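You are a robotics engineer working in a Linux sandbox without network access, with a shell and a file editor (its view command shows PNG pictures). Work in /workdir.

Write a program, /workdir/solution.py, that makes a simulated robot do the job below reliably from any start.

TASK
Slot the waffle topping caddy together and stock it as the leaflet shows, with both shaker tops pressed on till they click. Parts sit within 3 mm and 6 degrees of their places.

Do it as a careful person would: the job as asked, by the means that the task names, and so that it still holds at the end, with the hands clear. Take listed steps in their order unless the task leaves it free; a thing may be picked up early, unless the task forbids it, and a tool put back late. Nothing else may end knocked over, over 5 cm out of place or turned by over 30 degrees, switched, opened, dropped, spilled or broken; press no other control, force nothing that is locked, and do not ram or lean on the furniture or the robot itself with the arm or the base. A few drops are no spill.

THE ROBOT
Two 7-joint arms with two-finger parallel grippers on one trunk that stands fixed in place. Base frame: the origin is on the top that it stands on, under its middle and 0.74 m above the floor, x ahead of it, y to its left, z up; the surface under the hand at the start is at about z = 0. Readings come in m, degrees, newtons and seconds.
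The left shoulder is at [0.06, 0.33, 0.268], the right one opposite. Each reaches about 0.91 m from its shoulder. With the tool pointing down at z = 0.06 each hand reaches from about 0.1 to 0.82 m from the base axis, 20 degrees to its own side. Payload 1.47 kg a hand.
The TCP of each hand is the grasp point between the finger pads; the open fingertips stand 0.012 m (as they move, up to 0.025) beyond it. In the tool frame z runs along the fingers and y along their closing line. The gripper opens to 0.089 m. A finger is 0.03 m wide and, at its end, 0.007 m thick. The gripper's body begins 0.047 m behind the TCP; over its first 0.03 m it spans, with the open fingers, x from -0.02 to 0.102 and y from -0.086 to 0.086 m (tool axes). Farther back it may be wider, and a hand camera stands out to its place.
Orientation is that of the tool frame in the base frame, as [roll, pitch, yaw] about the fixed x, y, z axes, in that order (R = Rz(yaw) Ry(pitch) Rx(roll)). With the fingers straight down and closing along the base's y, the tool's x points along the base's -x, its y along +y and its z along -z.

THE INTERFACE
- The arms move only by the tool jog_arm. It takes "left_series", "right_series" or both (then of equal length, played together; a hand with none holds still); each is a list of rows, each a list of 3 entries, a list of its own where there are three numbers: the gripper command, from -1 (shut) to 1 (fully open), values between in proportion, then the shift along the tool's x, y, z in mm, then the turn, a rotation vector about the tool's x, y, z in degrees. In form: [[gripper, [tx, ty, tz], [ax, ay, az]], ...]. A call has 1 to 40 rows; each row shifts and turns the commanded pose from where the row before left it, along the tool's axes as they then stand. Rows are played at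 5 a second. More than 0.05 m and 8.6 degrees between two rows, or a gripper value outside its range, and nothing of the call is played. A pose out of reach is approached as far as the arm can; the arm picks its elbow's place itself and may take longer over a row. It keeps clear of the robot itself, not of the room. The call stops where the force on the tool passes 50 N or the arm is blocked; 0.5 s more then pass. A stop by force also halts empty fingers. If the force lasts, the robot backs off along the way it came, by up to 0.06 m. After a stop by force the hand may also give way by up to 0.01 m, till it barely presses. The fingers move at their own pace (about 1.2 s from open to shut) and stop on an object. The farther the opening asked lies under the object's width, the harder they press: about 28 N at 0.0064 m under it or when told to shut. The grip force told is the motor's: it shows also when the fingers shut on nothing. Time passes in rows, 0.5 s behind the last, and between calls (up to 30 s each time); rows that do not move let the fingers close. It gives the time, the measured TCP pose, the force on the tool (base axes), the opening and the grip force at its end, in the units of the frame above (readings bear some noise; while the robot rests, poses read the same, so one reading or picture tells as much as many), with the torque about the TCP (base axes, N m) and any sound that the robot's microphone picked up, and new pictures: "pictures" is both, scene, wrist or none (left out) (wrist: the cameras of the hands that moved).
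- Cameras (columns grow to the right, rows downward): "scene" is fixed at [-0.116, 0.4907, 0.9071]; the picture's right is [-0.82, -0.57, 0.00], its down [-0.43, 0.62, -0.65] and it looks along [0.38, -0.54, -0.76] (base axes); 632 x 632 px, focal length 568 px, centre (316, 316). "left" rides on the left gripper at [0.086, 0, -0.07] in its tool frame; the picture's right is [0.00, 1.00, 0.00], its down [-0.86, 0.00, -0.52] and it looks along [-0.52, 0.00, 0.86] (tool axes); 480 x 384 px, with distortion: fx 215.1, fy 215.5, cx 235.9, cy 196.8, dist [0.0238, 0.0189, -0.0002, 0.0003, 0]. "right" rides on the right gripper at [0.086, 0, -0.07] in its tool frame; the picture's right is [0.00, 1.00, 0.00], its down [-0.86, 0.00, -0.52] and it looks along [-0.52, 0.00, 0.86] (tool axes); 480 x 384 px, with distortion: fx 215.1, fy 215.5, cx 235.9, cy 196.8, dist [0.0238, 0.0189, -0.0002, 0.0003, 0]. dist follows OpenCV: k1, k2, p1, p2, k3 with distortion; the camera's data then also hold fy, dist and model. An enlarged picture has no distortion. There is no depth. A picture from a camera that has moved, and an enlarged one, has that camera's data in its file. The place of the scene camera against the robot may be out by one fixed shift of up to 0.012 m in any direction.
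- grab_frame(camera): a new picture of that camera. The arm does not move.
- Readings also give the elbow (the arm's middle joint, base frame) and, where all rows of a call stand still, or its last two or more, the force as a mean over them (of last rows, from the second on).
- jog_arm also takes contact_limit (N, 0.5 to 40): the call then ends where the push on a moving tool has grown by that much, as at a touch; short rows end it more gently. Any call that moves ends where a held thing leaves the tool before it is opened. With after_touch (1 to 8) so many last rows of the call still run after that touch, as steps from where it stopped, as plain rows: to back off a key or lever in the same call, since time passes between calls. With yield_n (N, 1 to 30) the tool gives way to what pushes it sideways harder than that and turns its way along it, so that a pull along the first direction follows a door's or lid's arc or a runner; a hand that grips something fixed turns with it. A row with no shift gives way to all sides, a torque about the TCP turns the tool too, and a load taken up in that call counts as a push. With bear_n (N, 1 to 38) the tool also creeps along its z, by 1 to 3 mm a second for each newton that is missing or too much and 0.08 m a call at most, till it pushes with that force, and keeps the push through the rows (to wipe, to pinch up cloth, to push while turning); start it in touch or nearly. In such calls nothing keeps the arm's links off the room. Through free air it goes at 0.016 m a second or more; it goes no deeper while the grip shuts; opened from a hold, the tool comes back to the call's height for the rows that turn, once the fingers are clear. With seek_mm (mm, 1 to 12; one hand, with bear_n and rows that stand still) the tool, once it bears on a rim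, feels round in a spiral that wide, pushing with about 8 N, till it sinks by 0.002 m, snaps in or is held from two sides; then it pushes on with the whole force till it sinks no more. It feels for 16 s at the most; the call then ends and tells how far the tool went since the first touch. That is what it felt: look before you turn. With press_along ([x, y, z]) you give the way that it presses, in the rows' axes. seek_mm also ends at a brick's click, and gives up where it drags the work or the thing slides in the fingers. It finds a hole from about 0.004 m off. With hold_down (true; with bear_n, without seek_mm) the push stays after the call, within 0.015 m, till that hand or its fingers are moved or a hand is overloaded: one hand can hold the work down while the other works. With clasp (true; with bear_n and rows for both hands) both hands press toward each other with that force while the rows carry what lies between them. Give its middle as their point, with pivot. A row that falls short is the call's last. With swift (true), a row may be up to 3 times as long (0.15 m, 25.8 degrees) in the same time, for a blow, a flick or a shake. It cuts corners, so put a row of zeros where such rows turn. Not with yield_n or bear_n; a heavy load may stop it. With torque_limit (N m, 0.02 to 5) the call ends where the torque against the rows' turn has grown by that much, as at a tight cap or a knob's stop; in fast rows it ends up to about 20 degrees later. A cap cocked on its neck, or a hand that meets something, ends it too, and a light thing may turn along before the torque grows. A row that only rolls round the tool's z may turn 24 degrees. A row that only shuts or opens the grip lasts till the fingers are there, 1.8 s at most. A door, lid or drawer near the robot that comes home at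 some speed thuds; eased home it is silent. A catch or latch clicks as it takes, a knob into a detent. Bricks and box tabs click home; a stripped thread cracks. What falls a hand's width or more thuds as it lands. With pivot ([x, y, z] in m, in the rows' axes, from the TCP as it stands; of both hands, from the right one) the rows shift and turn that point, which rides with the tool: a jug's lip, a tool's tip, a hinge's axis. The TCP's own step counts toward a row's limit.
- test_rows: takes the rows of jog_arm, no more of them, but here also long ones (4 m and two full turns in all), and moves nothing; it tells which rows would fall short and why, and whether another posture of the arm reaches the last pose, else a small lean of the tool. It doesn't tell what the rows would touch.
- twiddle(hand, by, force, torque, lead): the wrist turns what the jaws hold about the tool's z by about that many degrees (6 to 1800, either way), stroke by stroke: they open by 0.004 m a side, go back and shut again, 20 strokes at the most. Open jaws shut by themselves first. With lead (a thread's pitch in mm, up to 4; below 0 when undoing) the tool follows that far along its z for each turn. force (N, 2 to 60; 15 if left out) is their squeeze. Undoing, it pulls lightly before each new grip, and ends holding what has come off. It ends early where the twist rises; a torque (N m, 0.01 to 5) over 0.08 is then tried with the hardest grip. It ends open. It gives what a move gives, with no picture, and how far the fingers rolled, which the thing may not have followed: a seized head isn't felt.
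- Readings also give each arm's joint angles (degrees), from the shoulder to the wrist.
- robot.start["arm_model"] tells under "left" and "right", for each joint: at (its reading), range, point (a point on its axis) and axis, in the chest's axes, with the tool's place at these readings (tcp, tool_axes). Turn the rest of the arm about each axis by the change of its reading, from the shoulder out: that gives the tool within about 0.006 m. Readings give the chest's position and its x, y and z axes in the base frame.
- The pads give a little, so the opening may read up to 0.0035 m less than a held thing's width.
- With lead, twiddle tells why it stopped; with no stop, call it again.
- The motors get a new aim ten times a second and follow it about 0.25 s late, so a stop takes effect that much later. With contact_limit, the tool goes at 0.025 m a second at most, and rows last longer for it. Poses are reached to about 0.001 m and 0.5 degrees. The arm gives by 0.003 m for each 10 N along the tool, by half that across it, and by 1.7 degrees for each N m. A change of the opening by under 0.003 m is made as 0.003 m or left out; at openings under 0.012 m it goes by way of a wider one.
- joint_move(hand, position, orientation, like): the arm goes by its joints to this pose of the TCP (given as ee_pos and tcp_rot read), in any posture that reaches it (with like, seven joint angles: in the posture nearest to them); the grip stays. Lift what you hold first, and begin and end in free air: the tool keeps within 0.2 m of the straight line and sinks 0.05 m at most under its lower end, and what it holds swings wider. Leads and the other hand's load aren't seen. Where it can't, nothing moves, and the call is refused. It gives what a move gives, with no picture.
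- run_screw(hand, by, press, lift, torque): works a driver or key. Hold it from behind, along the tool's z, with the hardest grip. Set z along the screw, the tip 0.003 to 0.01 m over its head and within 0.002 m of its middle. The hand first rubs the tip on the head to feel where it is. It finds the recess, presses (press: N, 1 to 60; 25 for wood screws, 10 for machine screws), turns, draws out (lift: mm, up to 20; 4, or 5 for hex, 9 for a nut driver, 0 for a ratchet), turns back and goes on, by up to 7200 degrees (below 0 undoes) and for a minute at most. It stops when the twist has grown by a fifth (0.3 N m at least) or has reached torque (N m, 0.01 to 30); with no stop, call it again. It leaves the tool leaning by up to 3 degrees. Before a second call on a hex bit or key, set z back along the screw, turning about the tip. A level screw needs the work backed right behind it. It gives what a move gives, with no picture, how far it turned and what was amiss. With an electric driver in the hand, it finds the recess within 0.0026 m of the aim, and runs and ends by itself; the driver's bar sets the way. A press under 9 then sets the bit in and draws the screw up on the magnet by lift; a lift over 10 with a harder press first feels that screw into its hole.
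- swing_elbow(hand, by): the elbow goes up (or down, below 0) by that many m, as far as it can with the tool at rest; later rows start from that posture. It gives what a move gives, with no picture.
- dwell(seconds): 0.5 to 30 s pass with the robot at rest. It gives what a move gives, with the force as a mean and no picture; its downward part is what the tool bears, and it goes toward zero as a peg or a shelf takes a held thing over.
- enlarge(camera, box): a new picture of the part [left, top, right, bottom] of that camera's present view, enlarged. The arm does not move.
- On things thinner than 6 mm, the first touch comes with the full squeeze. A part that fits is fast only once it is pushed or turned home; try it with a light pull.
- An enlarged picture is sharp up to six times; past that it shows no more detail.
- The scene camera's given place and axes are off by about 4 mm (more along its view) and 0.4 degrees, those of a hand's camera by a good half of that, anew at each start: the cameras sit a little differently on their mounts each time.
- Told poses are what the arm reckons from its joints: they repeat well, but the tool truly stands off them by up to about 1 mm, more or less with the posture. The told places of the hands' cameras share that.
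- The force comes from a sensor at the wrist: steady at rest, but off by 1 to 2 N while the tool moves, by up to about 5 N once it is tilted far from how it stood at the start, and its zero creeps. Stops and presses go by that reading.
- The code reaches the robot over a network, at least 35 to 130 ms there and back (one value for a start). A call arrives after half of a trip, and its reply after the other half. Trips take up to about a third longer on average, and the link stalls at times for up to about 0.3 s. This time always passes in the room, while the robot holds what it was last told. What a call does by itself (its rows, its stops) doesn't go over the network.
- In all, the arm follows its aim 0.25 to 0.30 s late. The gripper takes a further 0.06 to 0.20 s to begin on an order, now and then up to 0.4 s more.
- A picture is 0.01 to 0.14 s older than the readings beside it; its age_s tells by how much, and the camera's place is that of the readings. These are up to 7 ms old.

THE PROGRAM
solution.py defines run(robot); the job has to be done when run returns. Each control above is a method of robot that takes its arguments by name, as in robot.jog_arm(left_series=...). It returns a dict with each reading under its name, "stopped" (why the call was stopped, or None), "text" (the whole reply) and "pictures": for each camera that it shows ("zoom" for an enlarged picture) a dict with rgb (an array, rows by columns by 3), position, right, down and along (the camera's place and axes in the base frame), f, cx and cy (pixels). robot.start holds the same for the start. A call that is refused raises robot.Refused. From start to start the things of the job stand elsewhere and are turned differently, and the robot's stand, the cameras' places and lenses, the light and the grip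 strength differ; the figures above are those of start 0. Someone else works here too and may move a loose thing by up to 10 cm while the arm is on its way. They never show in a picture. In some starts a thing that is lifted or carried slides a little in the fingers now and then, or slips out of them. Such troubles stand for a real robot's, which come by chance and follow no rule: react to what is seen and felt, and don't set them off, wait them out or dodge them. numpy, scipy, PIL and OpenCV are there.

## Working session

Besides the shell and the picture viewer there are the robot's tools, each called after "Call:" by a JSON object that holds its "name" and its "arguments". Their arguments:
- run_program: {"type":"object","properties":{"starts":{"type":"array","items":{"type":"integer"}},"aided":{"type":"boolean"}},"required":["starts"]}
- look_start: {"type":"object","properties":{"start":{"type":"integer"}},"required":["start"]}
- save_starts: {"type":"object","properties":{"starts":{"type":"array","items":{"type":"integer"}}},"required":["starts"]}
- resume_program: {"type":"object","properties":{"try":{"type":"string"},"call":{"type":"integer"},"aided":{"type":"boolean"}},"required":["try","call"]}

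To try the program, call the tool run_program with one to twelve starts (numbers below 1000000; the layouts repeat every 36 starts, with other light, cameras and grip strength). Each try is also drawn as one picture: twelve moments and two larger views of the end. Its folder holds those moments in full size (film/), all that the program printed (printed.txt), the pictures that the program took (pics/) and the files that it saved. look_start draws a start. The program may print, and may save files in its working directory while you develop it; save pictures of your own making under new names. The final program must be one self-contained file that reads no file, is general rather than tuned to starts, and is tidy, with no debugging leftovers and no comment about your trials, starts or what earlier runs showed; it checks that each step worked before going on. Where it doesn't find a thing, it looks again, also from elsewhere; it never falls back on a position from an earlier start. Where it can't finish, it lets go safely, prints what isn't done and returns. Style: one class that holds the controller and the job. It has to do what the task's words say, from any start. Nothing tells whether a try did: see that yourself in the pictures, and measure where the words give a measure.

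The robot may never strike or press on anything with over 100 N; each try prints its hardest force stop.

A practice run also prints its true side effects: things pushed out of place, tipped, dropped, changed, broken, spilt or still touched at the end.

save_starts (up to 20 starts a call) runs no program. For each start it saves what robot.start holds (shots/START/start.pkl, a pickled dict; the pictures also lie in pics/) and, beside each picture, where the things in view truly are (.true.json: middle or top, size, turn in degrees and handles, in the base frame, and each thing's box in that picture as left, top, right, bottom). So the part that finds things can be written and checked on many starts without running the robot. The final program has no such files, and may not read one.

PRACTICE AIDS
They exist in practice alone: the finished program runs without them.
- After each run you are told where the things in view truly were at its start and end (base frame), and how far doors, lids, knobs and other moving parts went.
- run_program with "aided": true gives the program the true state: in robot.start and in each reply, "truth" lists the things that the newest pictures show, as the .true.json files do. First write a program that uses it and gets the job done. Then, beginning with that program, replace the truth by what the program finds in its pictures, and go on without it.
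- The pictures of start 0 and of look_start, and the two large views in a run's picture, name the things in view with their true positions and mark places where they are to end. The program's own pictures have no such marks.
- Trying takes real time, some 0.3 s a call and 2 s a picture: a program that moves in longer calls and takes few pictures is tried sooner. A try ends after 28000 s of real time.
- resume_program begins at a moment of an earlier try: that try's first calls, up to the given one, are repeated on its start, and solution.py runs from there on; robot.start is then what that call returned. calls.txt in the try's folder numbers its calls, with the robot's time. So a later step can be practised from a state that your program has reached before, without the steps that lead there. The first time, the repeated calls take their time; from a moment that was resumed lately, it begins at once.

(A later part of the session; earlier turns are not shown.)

```bash
cd /workdir && ls -la . dev runs shots | head -120 && cat solution.py
```

```text
.:
total 40
drwxr-xr-x  8 agent agent 4096 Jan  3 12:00 .
drwxr-xr-x 22 root  root  4096 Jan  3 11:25 ..
drwxr-xr-x  2 agent agent 4096 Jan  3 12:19 dev
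drwxr-xr-x  2 agent agent 4096 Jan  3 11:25 pics
drwxr-xr-x 22 agent agent 4096 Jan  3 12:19 runs
drwxr-xr-x 38 agent agent 4096 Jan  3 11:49 shots
-rw-r--r--  1 agent agent 2645 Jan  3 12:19 solution.py
drwxr-xr-x  3 agent agent 4096 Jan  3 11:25 start0
drwxr-xr-x  2 agent agent 4096 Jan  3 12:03 tmp

dev:
total 48
drwxr-xr-x 2 agent agent 4096 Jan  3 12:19 .
drwxr-xr-x 8 agent agent 4096 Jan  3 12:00 ..
-rw-r--r-- 1 agent agent 1564 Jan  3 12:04 awk.py
-rw-r--r-- 1 agent agent 2413 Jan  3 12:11 col.py
-rw-r--r-- 1 agent agent  714 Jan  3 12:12 cont.py
-rw-r--r-- 1 agent agent  602 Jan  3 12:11 data.py
-rw-r--r-- 1 agent agent  885 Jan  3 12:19 db.py
-rw-r--r-- 1 agent agent  431 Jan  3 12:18 hand.py
-rw-r--r-- 1 agent agent 1693 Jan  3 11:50 lay.py
-rw-r--r-- 1 agent agent  438 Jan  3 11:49 mont.py
-rw-r--r-- 1 agent agent 2413 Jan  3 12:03 rect.py
-rw-r--r-- 1 agent agent  611 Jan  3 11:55 tile.py

runs:
total 88
drwxr-xr-x 22 agent agent 4096 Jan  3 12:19 .
drwxr-xr-x  8 agent agent 4096 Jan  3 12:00 ..
drwxr-xr-x  3 agent agent 4096 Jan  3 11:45 002_start1
drwxr-xr-x  4 agent agent 4096 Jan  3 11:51 004_start0
drwxr-xr-x  4 agent agent 4096 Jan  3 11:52 005_start0
drwxr-xr-x  4 agent agent 4096 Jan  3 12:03 006_start0
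drwxr-xr-x  4 agent agent 4096 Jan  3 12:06 007_start1
drwxr-xr-x  4 agent agent 4096 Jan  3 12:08 008_start37
drwxr-xr-x  4 agent agent 4096 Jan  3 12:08 008_start53
drwxr-xr-x  4 agent agent 4096 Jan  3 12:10 009_start38
drwxr-xr-x  4 agent agent 4096 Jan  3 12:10 009_start40
drwxr-xr-x  4 agent agent 4096 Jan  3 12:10 009_start42
drwxr-xr-x  4 agent agent 4096 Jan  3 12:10 009_start43
drwxr-xr-x  4 agent agent 4096 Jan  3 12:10 009_start47
drwxr-xr-x  4 agent agent 4096 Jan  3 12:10 009_start51
drwxr-xr-x  4 agent agent 4096 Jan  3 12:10 009_start57
drwxr-xr-x  4 agent agent 4096 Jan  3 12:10 009_start58
drwxr-xr-x  4 agent agent 4096 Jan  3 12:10 009_start65
drwxr-xr-x  4 agent agent 4096 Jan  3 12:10 009_start70
drwxr-xr-x  4 agent agent 4096 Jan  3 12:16 010_start0
drwxr-xr-x  4 agent agent 4096 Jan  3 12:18 011_start0
drwxr-xr-x  4 agent agent 4096 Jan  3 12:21 012_start0

shots:
total 152
drwxr-xr-x 38 agent agent 4096 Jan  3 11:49 .
drwxr-xr-x  8 agent agent 4096 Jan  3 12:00 ..
drwxr-xr-x  3 agent agent 4096 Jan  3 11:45 0
drwxr-xr-x  3 agent agent 4096 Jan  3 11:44 1
drwxr-xr-x  3 agent agent 4096 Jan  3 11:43 10
drwxr-xr-x  3 agent agent 4096 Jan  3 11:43 11
drwxr-xr-x  3 agent agent 4096 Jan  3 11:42 12
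drwxr-xr-x  3 agent agent 4096 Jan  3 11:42 13
drwxr-xr-x  3 agent agent 4096 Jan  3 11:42 14
drwxr-xr-x  3 agent agent 4096 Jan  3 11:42 15
drwxr-xr-x  3 agent agent 4096 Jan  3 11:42 16
drwxr-xr-x  3 agent agent 4096 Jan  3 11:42 17
drwxr-xr-x  3 agent agent 4096 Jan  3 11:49 18
drwxr-xr-x  3 agent agent 4096 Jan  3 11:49 19
drwxr-xr-x  3 agent agent 4096 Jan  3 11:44 2
drwxr-xr-x  3 agent agent 4096 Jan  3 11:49 20
drwxr-xr-x  3 agent agent 4096 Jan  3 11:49 21
drwxr-xr-x  3 agent agent 4096 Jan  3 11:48 22
drwxr-xr-x  3 agent agent 4096 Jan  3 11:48 23
drwxr-xr-x  3 agent agent 4096 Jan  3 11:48 24
drwxr-xr-x  3 agent agent 4096 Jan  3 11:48 25
drwxr-xr-x  3 agent agent 4096 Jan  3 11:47 26
drwxr-xr-x  3 agent agent 4096 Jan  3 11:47 27
drwxr-xr-x  3 agent agent 4096 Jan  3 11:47 28
drwxr-xr-x  3 agent agent 4096 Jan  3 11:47 29
drwxr-xr-x  3 agent agent 4096 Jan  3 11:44 3
drwxr-xr-x  3 agent agent 4096 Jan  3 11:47 30
drwxr-xr-x  3 agent agent 4096 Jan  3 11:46 31
drwxr-xr-x  3 agent agent 4096 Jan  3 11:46 32
drwxr-xr-x  3 agent agent 4096 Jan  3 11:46 33
drwxr-xr-x  3 agent agent 4096 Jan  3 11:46 34
drwxr-xr-x  3 agent agent 4096 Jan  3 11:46 35
drwxr-xr-x  3 agent agent 4096 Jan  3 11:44 4
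drwxr-xr-x  3 agent agent 4096 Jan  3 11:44 5
drwxr-xr-x  3 agent agent 4096 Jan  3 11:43 6
drwxr-xr-x  3 agent agent 4096 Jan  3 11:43 7
drwxr-xr-x  3 agent agent 4096 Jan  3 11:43 8
drwxr-xr-x  3 agent agent 4096 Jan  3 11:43 9
import numpy as np, pickle, time
from scipy.spatial.transform import Rotation as Ro
def ori(yaw,tilt): return Ro.from_euler('ZXY',[yaw,180,-tilt],degrees=True)
def proj(p,X):
    d=np.array(X)-p['position']; z=d@p['along']
    return p['cx']+p['f']*(d@p['right'])/z, p['cy']+p['f']*(d@p['down'])/z, z
class J:
    def __init__(s,robot): s.robot=robot; s.r=dict(robot.start); s.log=[]; s.g={'left':1,'right':1}
    def pose(s,h): return np.array(s.r[h+'_ee_pos']),Ro.from_euler('xyz',s.r[h+'_tcp_rot'],degrees=True)
    def go(s,h,way,hold=2,show=False):
        p0,R0=s.pose(h); rows=[]
        for p,R in way:
            p=np.array(p,float); w=(R0.inv()*R).as_rotvec(degrees=True); n=int(max(np.linalg.norm(p-p0)/.045,np.linalg.norm(w)/8))+1
            d=(p-p0)/n
            for i in range(n):
                rows.append([s.g[h],list(R0.inv().apply(d)*1000),list(w/n)]); R0=R0*Ro.from_rotvec(w/n,degrees=True)
            p0=p
        rows+=[[s.g[h],[0,0,0],[0,0,0]]]*hold
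        for i in range(0,len(rows),40):
            s.r=s.robot.jog_arm(**{h+'_series':rows[i:i+40]},pictures='none')
            if s.r['stopped']: print('STOP',s.r['stopped'])
        p,R=s.pose(h)
        if show: print(np.round((p-way[-1][0])*1000,1),np.round((R*way[-1][1].inv()).as_rotvec(degrees=True),2),s.r[h+'_contact_force'],s.r[h+'_finger_gap'])
    def jm(s,h,p,R,like): s.r=s.robot.joint_move(hand=h,position=list(p),orientation=list(R.as_euler('xyz',degrees=True)),like=like)
    def shot(s,h,tag,box=None):
        a=s.robot.enlarge(camera=h,box=box)['pictures']['zoom'] if box else s.robot.grab_frame(camera=h)['pictures'][h]
        s.log.append((tag,h,{k:v for k,v in s.r.items() if k not in('pictures','text')},a)); return a
def run(robot):
    j=J(robot); h='right'
    j.jm(h,[.40,.058,.25],ori(0,0),[50,-20,0,115,0,75,50])
    j.go(h,[([.40,.058,.12],ori(0,0))],hold=5)
    p=j.shot(h,'x'); u,v,z=proj(p,[.409,.058,.017]); box=[int(u-50),int(v-40),int(u+50),int(v+40)]
    c=np.zeros(3)
    def step(d,n=1,hold=1,pre=()):
        nonlocal c
        j.r=robot.jog_arm(right_series=[[1,list(x),[0,0,0]] for x in pre]+[[1,[x/n for x in d],[0,0,0]]]*n+[[1,[0,0,0],[0,0,0]]]*hold,pictures='none'); c=c+d+np.sum(list(pre)+[[0,0,0]],0)
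        j.shot(h,(c.copy(),d,len(pre)),box)
    step([0,0,0])
    for ax in ([1,0,0],[0,1,0]):
        for sg in (1,-1):
            for i in range(6): step(list(np.array(ax)*.3*sg))
    for i in range(4): step([0,0,1.],2)
    for ax in ([1,0,0],[0,1,0]):
        for sg in (1,-1):
            for i in range(3): step([0,0,8],2,pre=[np.array(ax)*.3*sg+[0,0,-8],[0,0,0]])
    pickle.dump(j.log,open('log.pkl','wb'))
```

```bash
cd /workdir && for f in dev/rect.py dev/data.py dev/lay.py dev/tile.py; do echo "== $f"; cat $f; done; ls runs/009_start38 runs/009_start38/* | head -60; cat shots/0/pics/000_scene.true.json 2>/dev/null | head -60
```

```text
== dev/rect.py
import pickle, numpy as np, cv2, json
from PIL import Image
def load(f):
    p=json.load(open(f[:-4]+'.json')); p={k:(np.array(v) if isinstance(v,list) else v) for k,v in p.items()}
    p['rgb']=np.array(Image.open(f).convert('RGB')); return p
def proj(p,X):
    d=np.asarray(X)-p['position']; z=d@p['along']; x=(d@p['right'])/z; y=(d@p['down'])/z
    if 'dist' in p:
        k1,k2,p1,p2,k3=p['dist']; r=x*x+y*y; s=1+r*(k1+r*(k2+r*k3))
        x,y=x*s+2*p1*x*y+p2*(r+2*x*x), y*s+p1*(r+2*y*y)+2*p2*x*y
    return np.stack([p['cx']+p['f']*x,p['cy']+p.get('fy',p['f'])*y],-1)
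def rect(p,o,a,b,ar,br,s=4,grid=10):
    A,B=np.meshgrid(np.arange(ar[0]*s,ar[1]*s)/s,np.arange(br[1]*s,br[0]*s,-1)/s)
    uv=proj(p,np.array(o)+A[...,None]*np.array(a)/1000+B[...,None]*np.array(b)/1000).astype(np.float32)-0.5
    im=cv2.remap(p['rgb'],uv[...,0],uv[...,1],cv2.INTER_CUBIC)
    ov=im.copy()
    for x in range(int(np.ceil(ar[0]/grid))*grid,ar[1],grid):
        cv2.line(ov,(int((x-ar[0])*s),0),(int((x-ar[0])*s),9999),(0,255,255),1)
    for y in range(int(np.ceil(br[0]/grid))*grid,br[1],grid):
        cv2.line(ov,(0,int((br[1]-y)*s)),(9999,int((br[1]-y)*s)),(0,255,255),1)
    im=cv2.addWeighted(im,.7,ov,.3,0)
    for x in range(int(np.ceil(ar[0]/grid/2))*grid*2,ar[1],grid*2): cv2.putText(im,str(x),(int((x-ar[0])*s),10),0,.35,(255,255,0),1)
    for y in range(int(np.ceil(br[0]/grid))*grid,br[1],grid): cv2.putText(im,str(y),(0,int((br[1]-y)*s)),0,.35,(255,255,0),1)
    return im
def stack(rows,out):
    def hs(r):
        h=max(i.shape[0] for i in r); return np.hstack([np.pad(i,((0,h-i.shape[0]),(0,4),(0,0))) for i in r])
    rs=[hs(r) for r in rows]; w=max(r.shape[1] for r in rs)
    Image.fromarray(np.vstack([np.pad(r,((0,4),(0,w-r.shape[1]),(0,0))) for r in rs])).save(out)
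def ax(d): return np.array([np.cos(np.radians(d)),np.sin(np.radians(d)),0])
if __name__=='__main__':
    L=lambda n:load(f'runs/006_start0/pics/{n:03d}_zoom.png'); Z=np.array([0,0,1.])
    r1=[rect(L(13),[.289,.014,.048],ax(-93),ax(-3),(-112,112),(-75,75)),
        rect(L(64),np.array([.509,.256,0])-ax(23)*.004,ax(-67),Z,(-110,110),(-5,150))]
    r2=[rect(L(65),np.array([.408,.213,0])-ax(23)*.003,ax(-67),Z,(-70,70),(0,60),5),
        rect(L(78),np.array([.221,.202,0])+ax(80)*.04,ax(170),Z,(-20,20),(-5,50),8,5),
        rect(L(84),np.array([.221,.202,0])+ax(-10)*.0085,ax(80),Z,(-50,50),(-5,50),6)]
    stack([r1,r2],'tmp/a.png')
== dev/data.py
import sys; sys.path.insert(0,'/workdir/dev')
import pickle, glob, numpy as np, os, json
from lay import truth as truth0
def surveys():
    for d in sorted(glob.glob('/workdir/runs/00[89]_start*')):
        s=int(d.split('start')[1]); log,am=pickle.load(open(d+'/log.pkl','rb'))
        log=[l for l in log if l[0]!='scene']
        yield s,log,am,alltruth(s,log)
def alltruth(s,log=()):
    T=[]
    for t in truth0(s%36)+[t for l in log for t in (l[3] or [])]:
        if not any(u['name']==t['name'] and np.linalg.norm(np.subtract(u['centre'],t['centre']))<.01 for u in T): T.append(t)
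    return T
== dev/lay.py
import pickle, numpy as np, cv2, json, glob
from PIL import Image
def truth(s):
    T={}
    for f in glob.glob(f'shots/{s}/pics/*.true.json'):
        for t in json.load(open(f))['things']:
            T[(t['name'],tuple(t['centre']))]=t
    return list(T.values())
if __name__=='__main__':
  ims=[]
  col={'sugar':(255,255,255),'cinna':(160,80,30),'straw':(255,0,0),'caram':(255,160,0),'sprin':(255,120,200),'blueb':(50,50,255),'shake':(180,180,180),'toppi':(0,200,0)}
  for s in range(36):
    d=pickle.load(open(f'shots/{s}/start.pkl','rb'))
    im=np.full((230,390,3),40,np.uint8)
    P=lambda x,y:(int(195-y*220),int(195-x*220))
    T=truth(s)
    for t in T:
        c=t['centre'];a=np.radians(t['yaw']);sx,sy=t['size'][:2]
        k=col.get(t['name'][:5],(220,200,120))
        if abs(sx-sy)<.002 and sx<.06: cv2.circle(im,P(*c[:2]),5,k,-1)
        else:
            R=np.array([[np.cos(a),-np.sin(a)],[np.sin(a),np.cos(a)]])
            cv2.polylines(im,[np.array([P(*(R@[i*sx/2,j*sy/2]+c[:2])) for i,j in[(1,1),(1,-1),(-1,-1),(-1,1)]])],True,k,1)
    for y in(.33,-.33): cv2.circle(im,P(.06,y),14,(255,255,255),1)
    cv2.circle(im,P(0,0),10,(100,100,255),1)
    for h in('left','right'): cv2.drawMarker(im,P(*d[h+'_ee_pos'][:2]),(0,255,255),cv2.MARKER_CROSS,8)
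    cv2.putText(im,f'{s} n={len(T)}',(5,20),0,.6,(255,255,0),1)
    im[0]=255;im[:,0]=255
    ims.append(im)
    g=lambda n:[ (t['centre'],t['yaw']) for t in T if t['name']==n]
    print(s,'base',g('caddy base'),'rest',g('divider rest'),'leaf',g('leaflet'),'sign',g('toppings sign'),d['left_ee_pos'][2],d['right_ee_pos'][2])
  Image.fromarray(np.vstack([np.hstack(ims[i*4:i*4+4]) for i in range(9)])).save('tmp/lay.png')
== dev/tile.py
import sys, numpy as np, cv2
from PIL import Image
out,cols=sys.argv[1],int(sys.argv[2]); fs=sys.argv[3:]
ims=[]
for f in fs:
    im=np.array(Image.open(f).convert('RGB'))
    if im.shape[:2]!=(384,480):
        s=384/im.shape[0]; im=cv2.resize(im,None,fx=s,fy=s,interpolation=cv2.INTER_AREA)[:384,:480]
        im=np.pad(im,((0,384-im.shape[0]),(0,480-im.shape[1]),(0,0)))
    im=im.copy(); cv2.putText(im,f.split('/')[-1][:-4],(4,14),0,.5,(255,255,0),1); ims.append(im)
while len(ims)%cols: ims.append(ims[0]*0)
Image.fromarray(np.vstack([np.hstack(ims[i:i+cols]) for i in range(0,len(ims),cols)])).save(out)
runs/009_start38/calls.txt
runs/009_start38/film.png
runs/009_start38/log.pkl
runs/009_start38/printed.txt
runs/009_start38/solution.py

runs/009_start38:
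calls.txt
film
film.png
log.pkl
pics
printed.txt
solution.py

runs/009_start38/film:
00_0s.png
01_6s.png
02_6s.png
03_12s.png
04_12s.png
05_18s.png
06_18s.png
07_25s.png
08_25s.png
09_31s.png
10_31s.png
11_35s.png

runs/009_start38/pics:
000_left.json
000_left.png
000_right.json
000_right.png
000_scene.json
000_scene.png
009_left.json
009_left.png
011_left.json
011_left.png
013_left.json
013_left.png
016_left.json
016_left.png
019_right.json
019_right.png
022_right.json
022_right.png
024_right.json
024_right.png
026_right.json
026_right.png
029_right.json
029_right.png
031_right.json
031_right.png
033_right.json
033_right.png
035_right.json
035_right.png
{"time_s": 0.0, "things": [{"name": "cross divider", "centre": [0.408, 0.213, 0.028], "size": [0.124, 0.006, 0.046], "yaw": -67.0, "tilt": 0, "foot_top_z": [0.005, 0.051], "box": [141, 381, 175, 453]}, {"name": "cross divider", "centre": [0.459, 0.235, 0.028], "size": [0.124, 0.006, 0.046], "yaw": -67.0, "tilt": 0, "foot_top_z": [0.005, 0.051], "box": [111, 375, 147, 447]}, {"name": "handle board", "centre": [0.509, 0.256, 0.072], "size": [0.196, 0.008, 0.134], "yaw": -67.0, "tilt": 0, "foot_top_z": [0.005, 0.139], "box": [66, 345, 129, 460]}, {"name": "toppings sign", "centre": [0.221, 0.202, 0.022], "size": [0.08, 0.017, 0.044], "yaw": 80.0, "tilt": 0, "foot_top_z": [0.0, 0.044], "box": [223, 445, 268, 493]}, {"name": "sugar shaker", "centre": [0.411, -0.317, 0.043], "size": [0.048, 0.048, 0.086], "yaw": -29.0, "tilt": 0, "foot_top_z": [0.0, 0.086], "box": [317, 225, 339, 265]}, {"name": "cinnamon shaker", "centre": [0.344, -0.169, 0.043], "size": [0.048, 0.048, 0.086], "yaw": 159.0, "tilt": 0, "foot_top_z": [0.0, 0.086], "box": [302, 276, 326, 318]}, {"name": "strawberry sauce bottle", "centre": [0.142, -0.195, 0.065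], "size": [0.048, 0.048, 0.13], "yaw": 1.0, "tilt": 0, "foot_top_z": [0.0, 0.13], "box": [391, 302, 421, 355]}, {"name": "caramel sauce bottle", "centre": [0.3, -0.275, 0.065], "size": [0.048, 0.048, 0.13], "yaw": -114.0, "tilt": 0, "foot_top_z": [0.0, 0.13], "box": [347, 245, 372, 297]}, {"name": "sprinkles jar", "centre": [0.201, -0.283, 0.044], "size": [0.048, 0.048, 0.087], "yaw": -165.0, "tilt": 0, "foot_top_z": [0.0, 0.087], "box": [388, 271, 415, 314]}, {"name": "blueberry jar", "centre": [0.161, -0.016, 0.044], "size": [0.048, 0.048, 0.087], "yaw": -93.0, "tilt": 0, "foot_top_z": [0.0, 0.087], "box": [334, 367, 362, 414]}, {"name": "shaker top", "centre": [0.409, 0.058, 0.009], "size": [0.047, 0.047, 0.017], "yaw": -13.0, "tilt": 0, "foot_top_z": [0.0, 0.017], "box": [207, 354, 231, 377]}, {"name": "shaker top", "centre": [0.432, -0.14, 0.009], "size": [0.047, 0.047, 0.017], "yaw": 33.0, "tilt": 0, "foot_top_z": [0.0, 0.017], "box": [262, 289, 284, 309]}, {"name": "divider rest", "centre": [0.459, 0.235, 0.011], "size": [0.16, 0.154, 0.021], "yaw": -67.0, "tilt": 0, "foot_top_z": [0.0, 0.021], "box": [85, 373, 189, 467]}, {"name": "leaflet", "centre": [0.6, -0.309, 0.133], "size": [0.42, 0.193, 0.265], "yaw": -94.0, "tilt": 0, "foot_top_z": [0.0, 0.265], "box": [157, 95, 345, 297]}, {"name": "caddy base", "centre": [0.289, 0.014, 0.024], "size": [0.206, 0.134, 0.048], "yaw": -93.0, "tilt": 0, "foot_top_z": [0.0, 0.048], "box": [216, 317, 343, 438]}, {"name": "scrap tray", "centre": [0.433, 0.571, 0.015], "size": [0.15, 0.15, 0.03], "yaw": -93.0, "tilt": 0, "foot_top_z": [0.0, 0.03], "box": [0, 525, 46, 603]}]}
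```

View /workdir/start0/pics/000_scene.png

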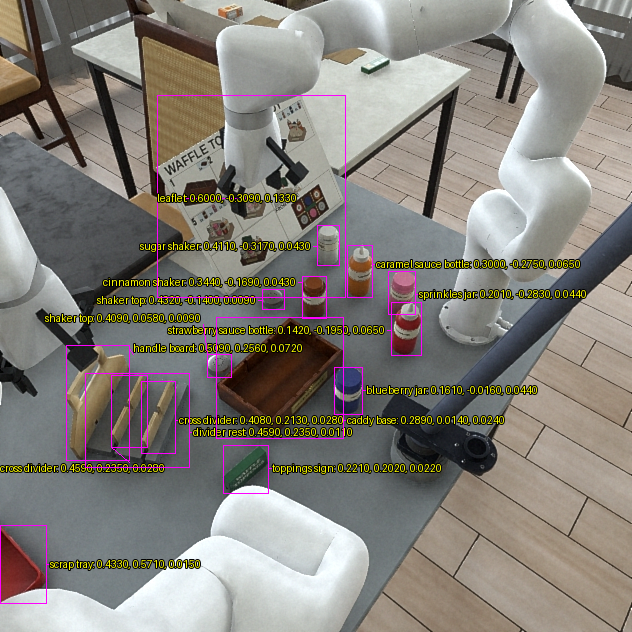

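```bash
cd /workdir && cat runs/009_start38/solution.py && python dev/tile.py tmp/a.png 4 $(ls runs/009_start38/pics/*.png | tail -12)
```

```text
import numpy as np, pickle, time
from scipy.spatial.transform import Rotation as Ro
SH={'left':np.array([.06,.33]),'right':np.array([.06,-.33])}
def ori(yaw,tilt): return Ro.from_euler('ZXY',[yaw,180,-tilt],degrees=True)
class J:
    def __init__(s,robot): s.robot=robot; s.r=dict(robot.start); s.log=[]; s.truth={}
    def pose(s,h): return np.array(s.r[h+'_ee_pos']),Ro.from_euler('xyz',s.r[h+'_tcp_rot'],degrees=True)
    def go(s,h,way,hold=1):
        p0,R0=s.pose(h); rows=[]
        for p,R in way:
            p=np.array(p,float); w=(R0.inv()*R).as_rotvec(degrees=True); n=int(max(np.linalg.norm(p-p0)/.045,np.linalg.norm(w)/8))+1
            d=(p-p0)/n
            for i in range(n):
                rows.append([1,list(R0.inv().apply(d)*1000),list(w/n)]); R0=R0*Ro.from_rotvec(w/n,degrees=True)
            p0=p
        rows+=[[1,[0,0,0],[0,0,0]]]*hold
        for i in range(0,len(rows),40):
            s.r=s.robot.jog_arm(**{h+'_series':rows[i:i+40]},pictures='none')
            if s.r['stopped']: print('STOP',s.r['stopped'])
        p,R=s.pose(h); e=np.linalg.norm(p-way[-1][0])
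        if e>.01: print('short',h,way[-1][0],p,s.r['text'][:200])
    def polar(s,h,az,r,z,lean):
        return np.r_[SH[h]+r*np.array([np.cos(np.radians(az)),np.sin(np.radians(az))]),z],ori(az,lean)
    def shot(s,h):
        a=s.robot.grab_frame(camera=h); s.log.append((h,{k:v for k,v in s.r.items() if k not in('pictures','text')},a['pictures'][h],a.get('truth')))
def run(robot):
    j=J(robot)
    for h in SH:
        p,R=j.pose(h); j.go(h,[(np.r_[p[:2],.40],R)],0)
    for h in ('left','right','left'):
        sg=1 if h=='left' else -1
        p,R=j.polar(h,sg*(60 if sg>0 else 140),.36,.42,-12)
        try: j.r=robot.joint_move(hand=h,position=list(p),orientation=list(R.as_euler('xyz',degrees=True)),like=[-60 if sg>0 else -140,-20,0,115,0,75,0])
        except robot.Refused as e: print('ref',h,e)
    pass
    for h,az0,vs in (('left',60,[(20,.36,-14),(-15,.45,-20),(-45,.36,-14),(-75,.30,-5)]),('right',-140,[(-140,.33,-8),(-90,.36,-14),(-50,.45,-20),(-15,.45,-20),(0,.33,-8),(30,.45,-20),(50,.36,-14),(78,.30,-5)])):
        az=az0
        for a,r,l in vs:
            p,R=j.polar(h,a,r,.42,l); az=a
            try: j.r=robot.joint_move(hand=h,position=list(p),orientation=list(R.as_euler('xyz',degrees=True)),like=[-a if h=='left' else a,-20,0,115,0,75,0])
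            except robot.Refused as e: print('ref',h,a,e)
            j.shot(h)
        pass
        if h=='left':
            p,R=j.polar(h,60,.4,.42,0); j.r=robot.joint_move(hand=h,position=list(p),orientation=list(R.as_euler('xyz',degrees=True)),like=[-60,-20,0,115,0,75,0])
    pickle.dump((j.log,robot.start['arm_model']),open('log.pkl','wb'))
```

View /workdir/tmp/a.png

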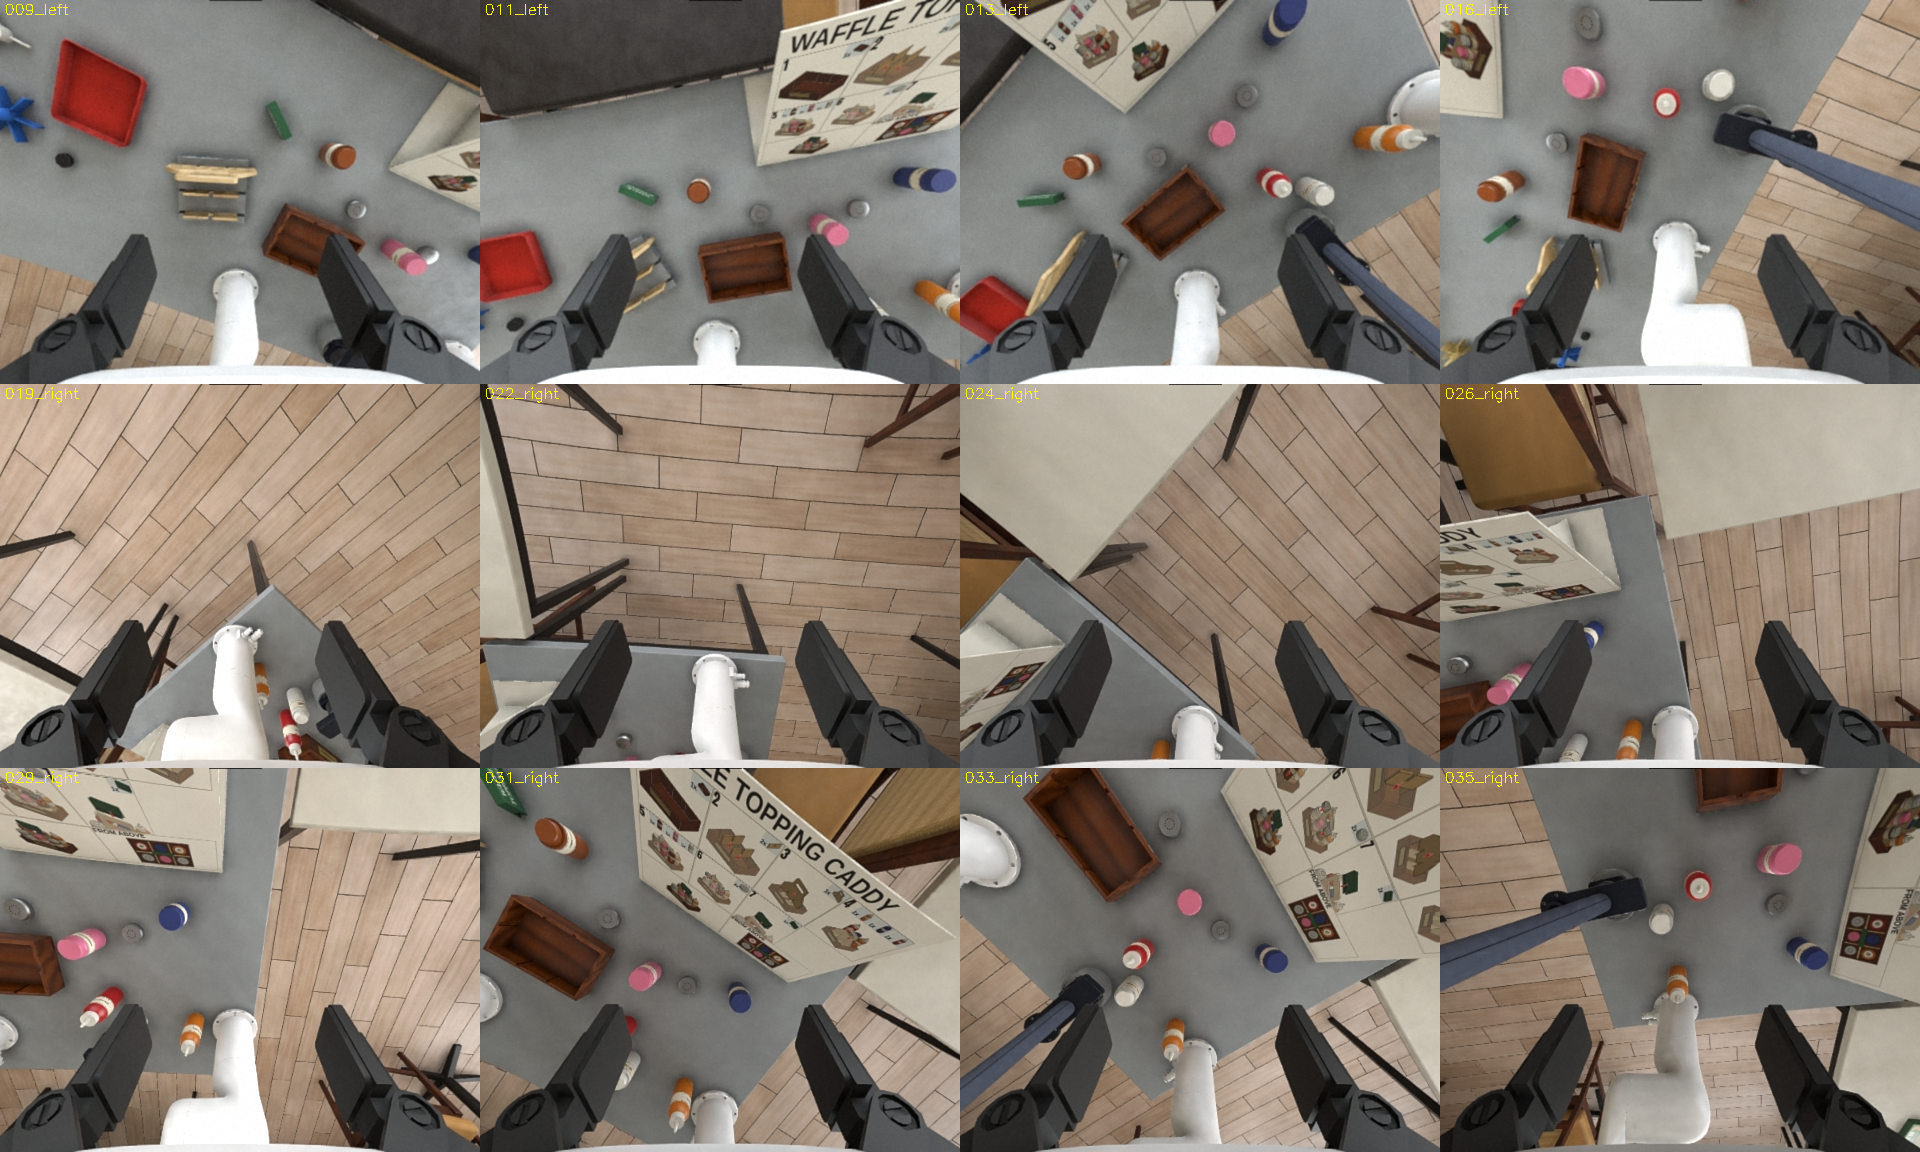

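```bash
cd /workdir && ls runs/004_start0/pics runs/005_start0/pics runs/006_start0/pics | grep -v json | tr '\n' ' '; cat runs/006_start0/solution.py | tail -32
```

```text
runs/004_start0/pics: 000_left.png 000_right.png 000_scene.png 001_zoom.png 003_right.png 004_zoom.png 005_zoom.png 006_zoom.png 007_zoom.png 008_zoom.png  runs/005_start0/pics: 000_left.png 000_right.png 000_scene.png 002_right.png 003_zoom.png 004_zoom.png 005_zoom.png 006_zoom.png 007_zoom.png 008_zoom.png 009_zoom.png 010_zoom.png 011_zoom.png 012_zoom.png  runs/006_start0/pics: 000_left.png 000_right.png 000_scene.png 003_right.png 004_zoom.png 005_zoom.png 006_zoom.png 011_right.png 013_zoom.png 018_right.png 019_zoom.png 020_zoom.png 025_right.png 026_zoom.png 027_zoom.png 032_right.png 033_zoom.png 037_right.png 038_zoom.png 043_right.png 044_zoom.png 049_right.png 050_zoom.png 055_right.png 056_zoom.png 063_left.png 064_zoom.png 065_zoom.png 070_left.png 071_zoom.png 072_zoom.png 077_left.png 078_zoom.png 083_left.png 084_zoom.png 089_left.png 090_zoom.png         try:
            r=robot.joint_move(hand=h,position=[pos[0],pos[1],max(pos[2],0.3)],orientation=list(R.as_euler('xyz',degrees=True)))
        except robot.Refused as e:
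            print('refused',e); return
        d=R.inv().apply([0,0,pos[2]-max(pos[2],0.3)])*1000; n=int(np.linalg.norm(d)/30)+1
        z=[[1,[0,0,0],[0,0,0]]]*3
        r=robot.jog_arm(**{h+'_series':[[1,list(d/n),[0,0,0]]]*n+z},pictures='none')
        print(h,np.round(pos,4),r[h+'_ee_pos'],r[h+'_tcp_rot'],r[h+'_joint angles'],r['stopped'])
        p=robot.grab_frame(camera=h)['pictures'][h]
        log.append((h,r,p))
        for Y,rad in zs:
            u,v,z=proj(p,Y); s=max(p['f']*rad/z,32)
            b=[int(max(0,u-s*1.25)),int(max(0,v-s)),int(min(480,u+s*1.25)),int(min(384,v+s))]
            log.append((h,r,robot.enlarge(camera=h,box=b)['pictures']['zoom']))
        robot.jog_arm(**{h+'_series':[[1,list(-d/n),[0,0,0]]]*n},pictures='none')
    B=np.array([0.289,0.014,0.048])
    view('right',B,0.27,90,0,[(B,0.09),(B+[0.062,0.03,0],0.02),(B+[0,0.1,0],0.02)])
    view('right',B,0.27,0,30,[(B,0.09)])
    view('right',B,0.27,-90,30,[(B,0.09),(B+[0,0.1,-0.02],0.03)])
    view('right',B,0.27,175,35,[(B,0.09),(B+[0.062,0.03,-0.02],0.03)])
    for X in ([0.411,-0.317,0.05],[0.344,-0.169,0.05],[0.3,-0.275,0.07],[0.201,-0.283,0.05],[0.432,-0.14,0.01]):
        view('right',X,0.36,20 if X[0]<0.31 else 140,50,[(X,0.06 if X[2]>.02 else .03)])
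    robot.joint_move(hand='right',position=[0.35,-0.35,0.35],orientation=[180,0,90])
    H=np.array([0.509,0.256,0.072]); D=np.array([0.408,0.213,0.028])
    view('left',H,0.36,23,55,[(H,0.09)])
    view('left',H,0.36,203,45,[(H,0.09),(D,0.055)])
    view('left',D,0.33,-67,0,[(D,0.06),(H+[0,0,.06],0.08)])
    S=np.array([0.221,0.202,0.022])
    view('left',S,0.3,80,55,[(S,0.035)])
    view('left',S,0.3,-10,45,[(S,0.035)])
    view('left',S,0.25,170,25,[(S,0.035)])
    pickle.dump(log,open('log.pkl','wb'))
```

```bash
cd /workdir && P=runs/006_start0/pics; Q=runs/005_start0/pics; python dev/tile.py tmp/a.png 4 $P/033_zoom.png $P/038_zoom.png $P/044_zoom.png $P/050_zoom.png $Q/006_zoom.png $Q/007_zoom.png $Q/008_zoom.png $Q/009_zoom.png $Q/010_zoom.png $Q/011_zoom.png $P/005_zoom.png $P/027_zoom.png
```

```text
(no output)
```

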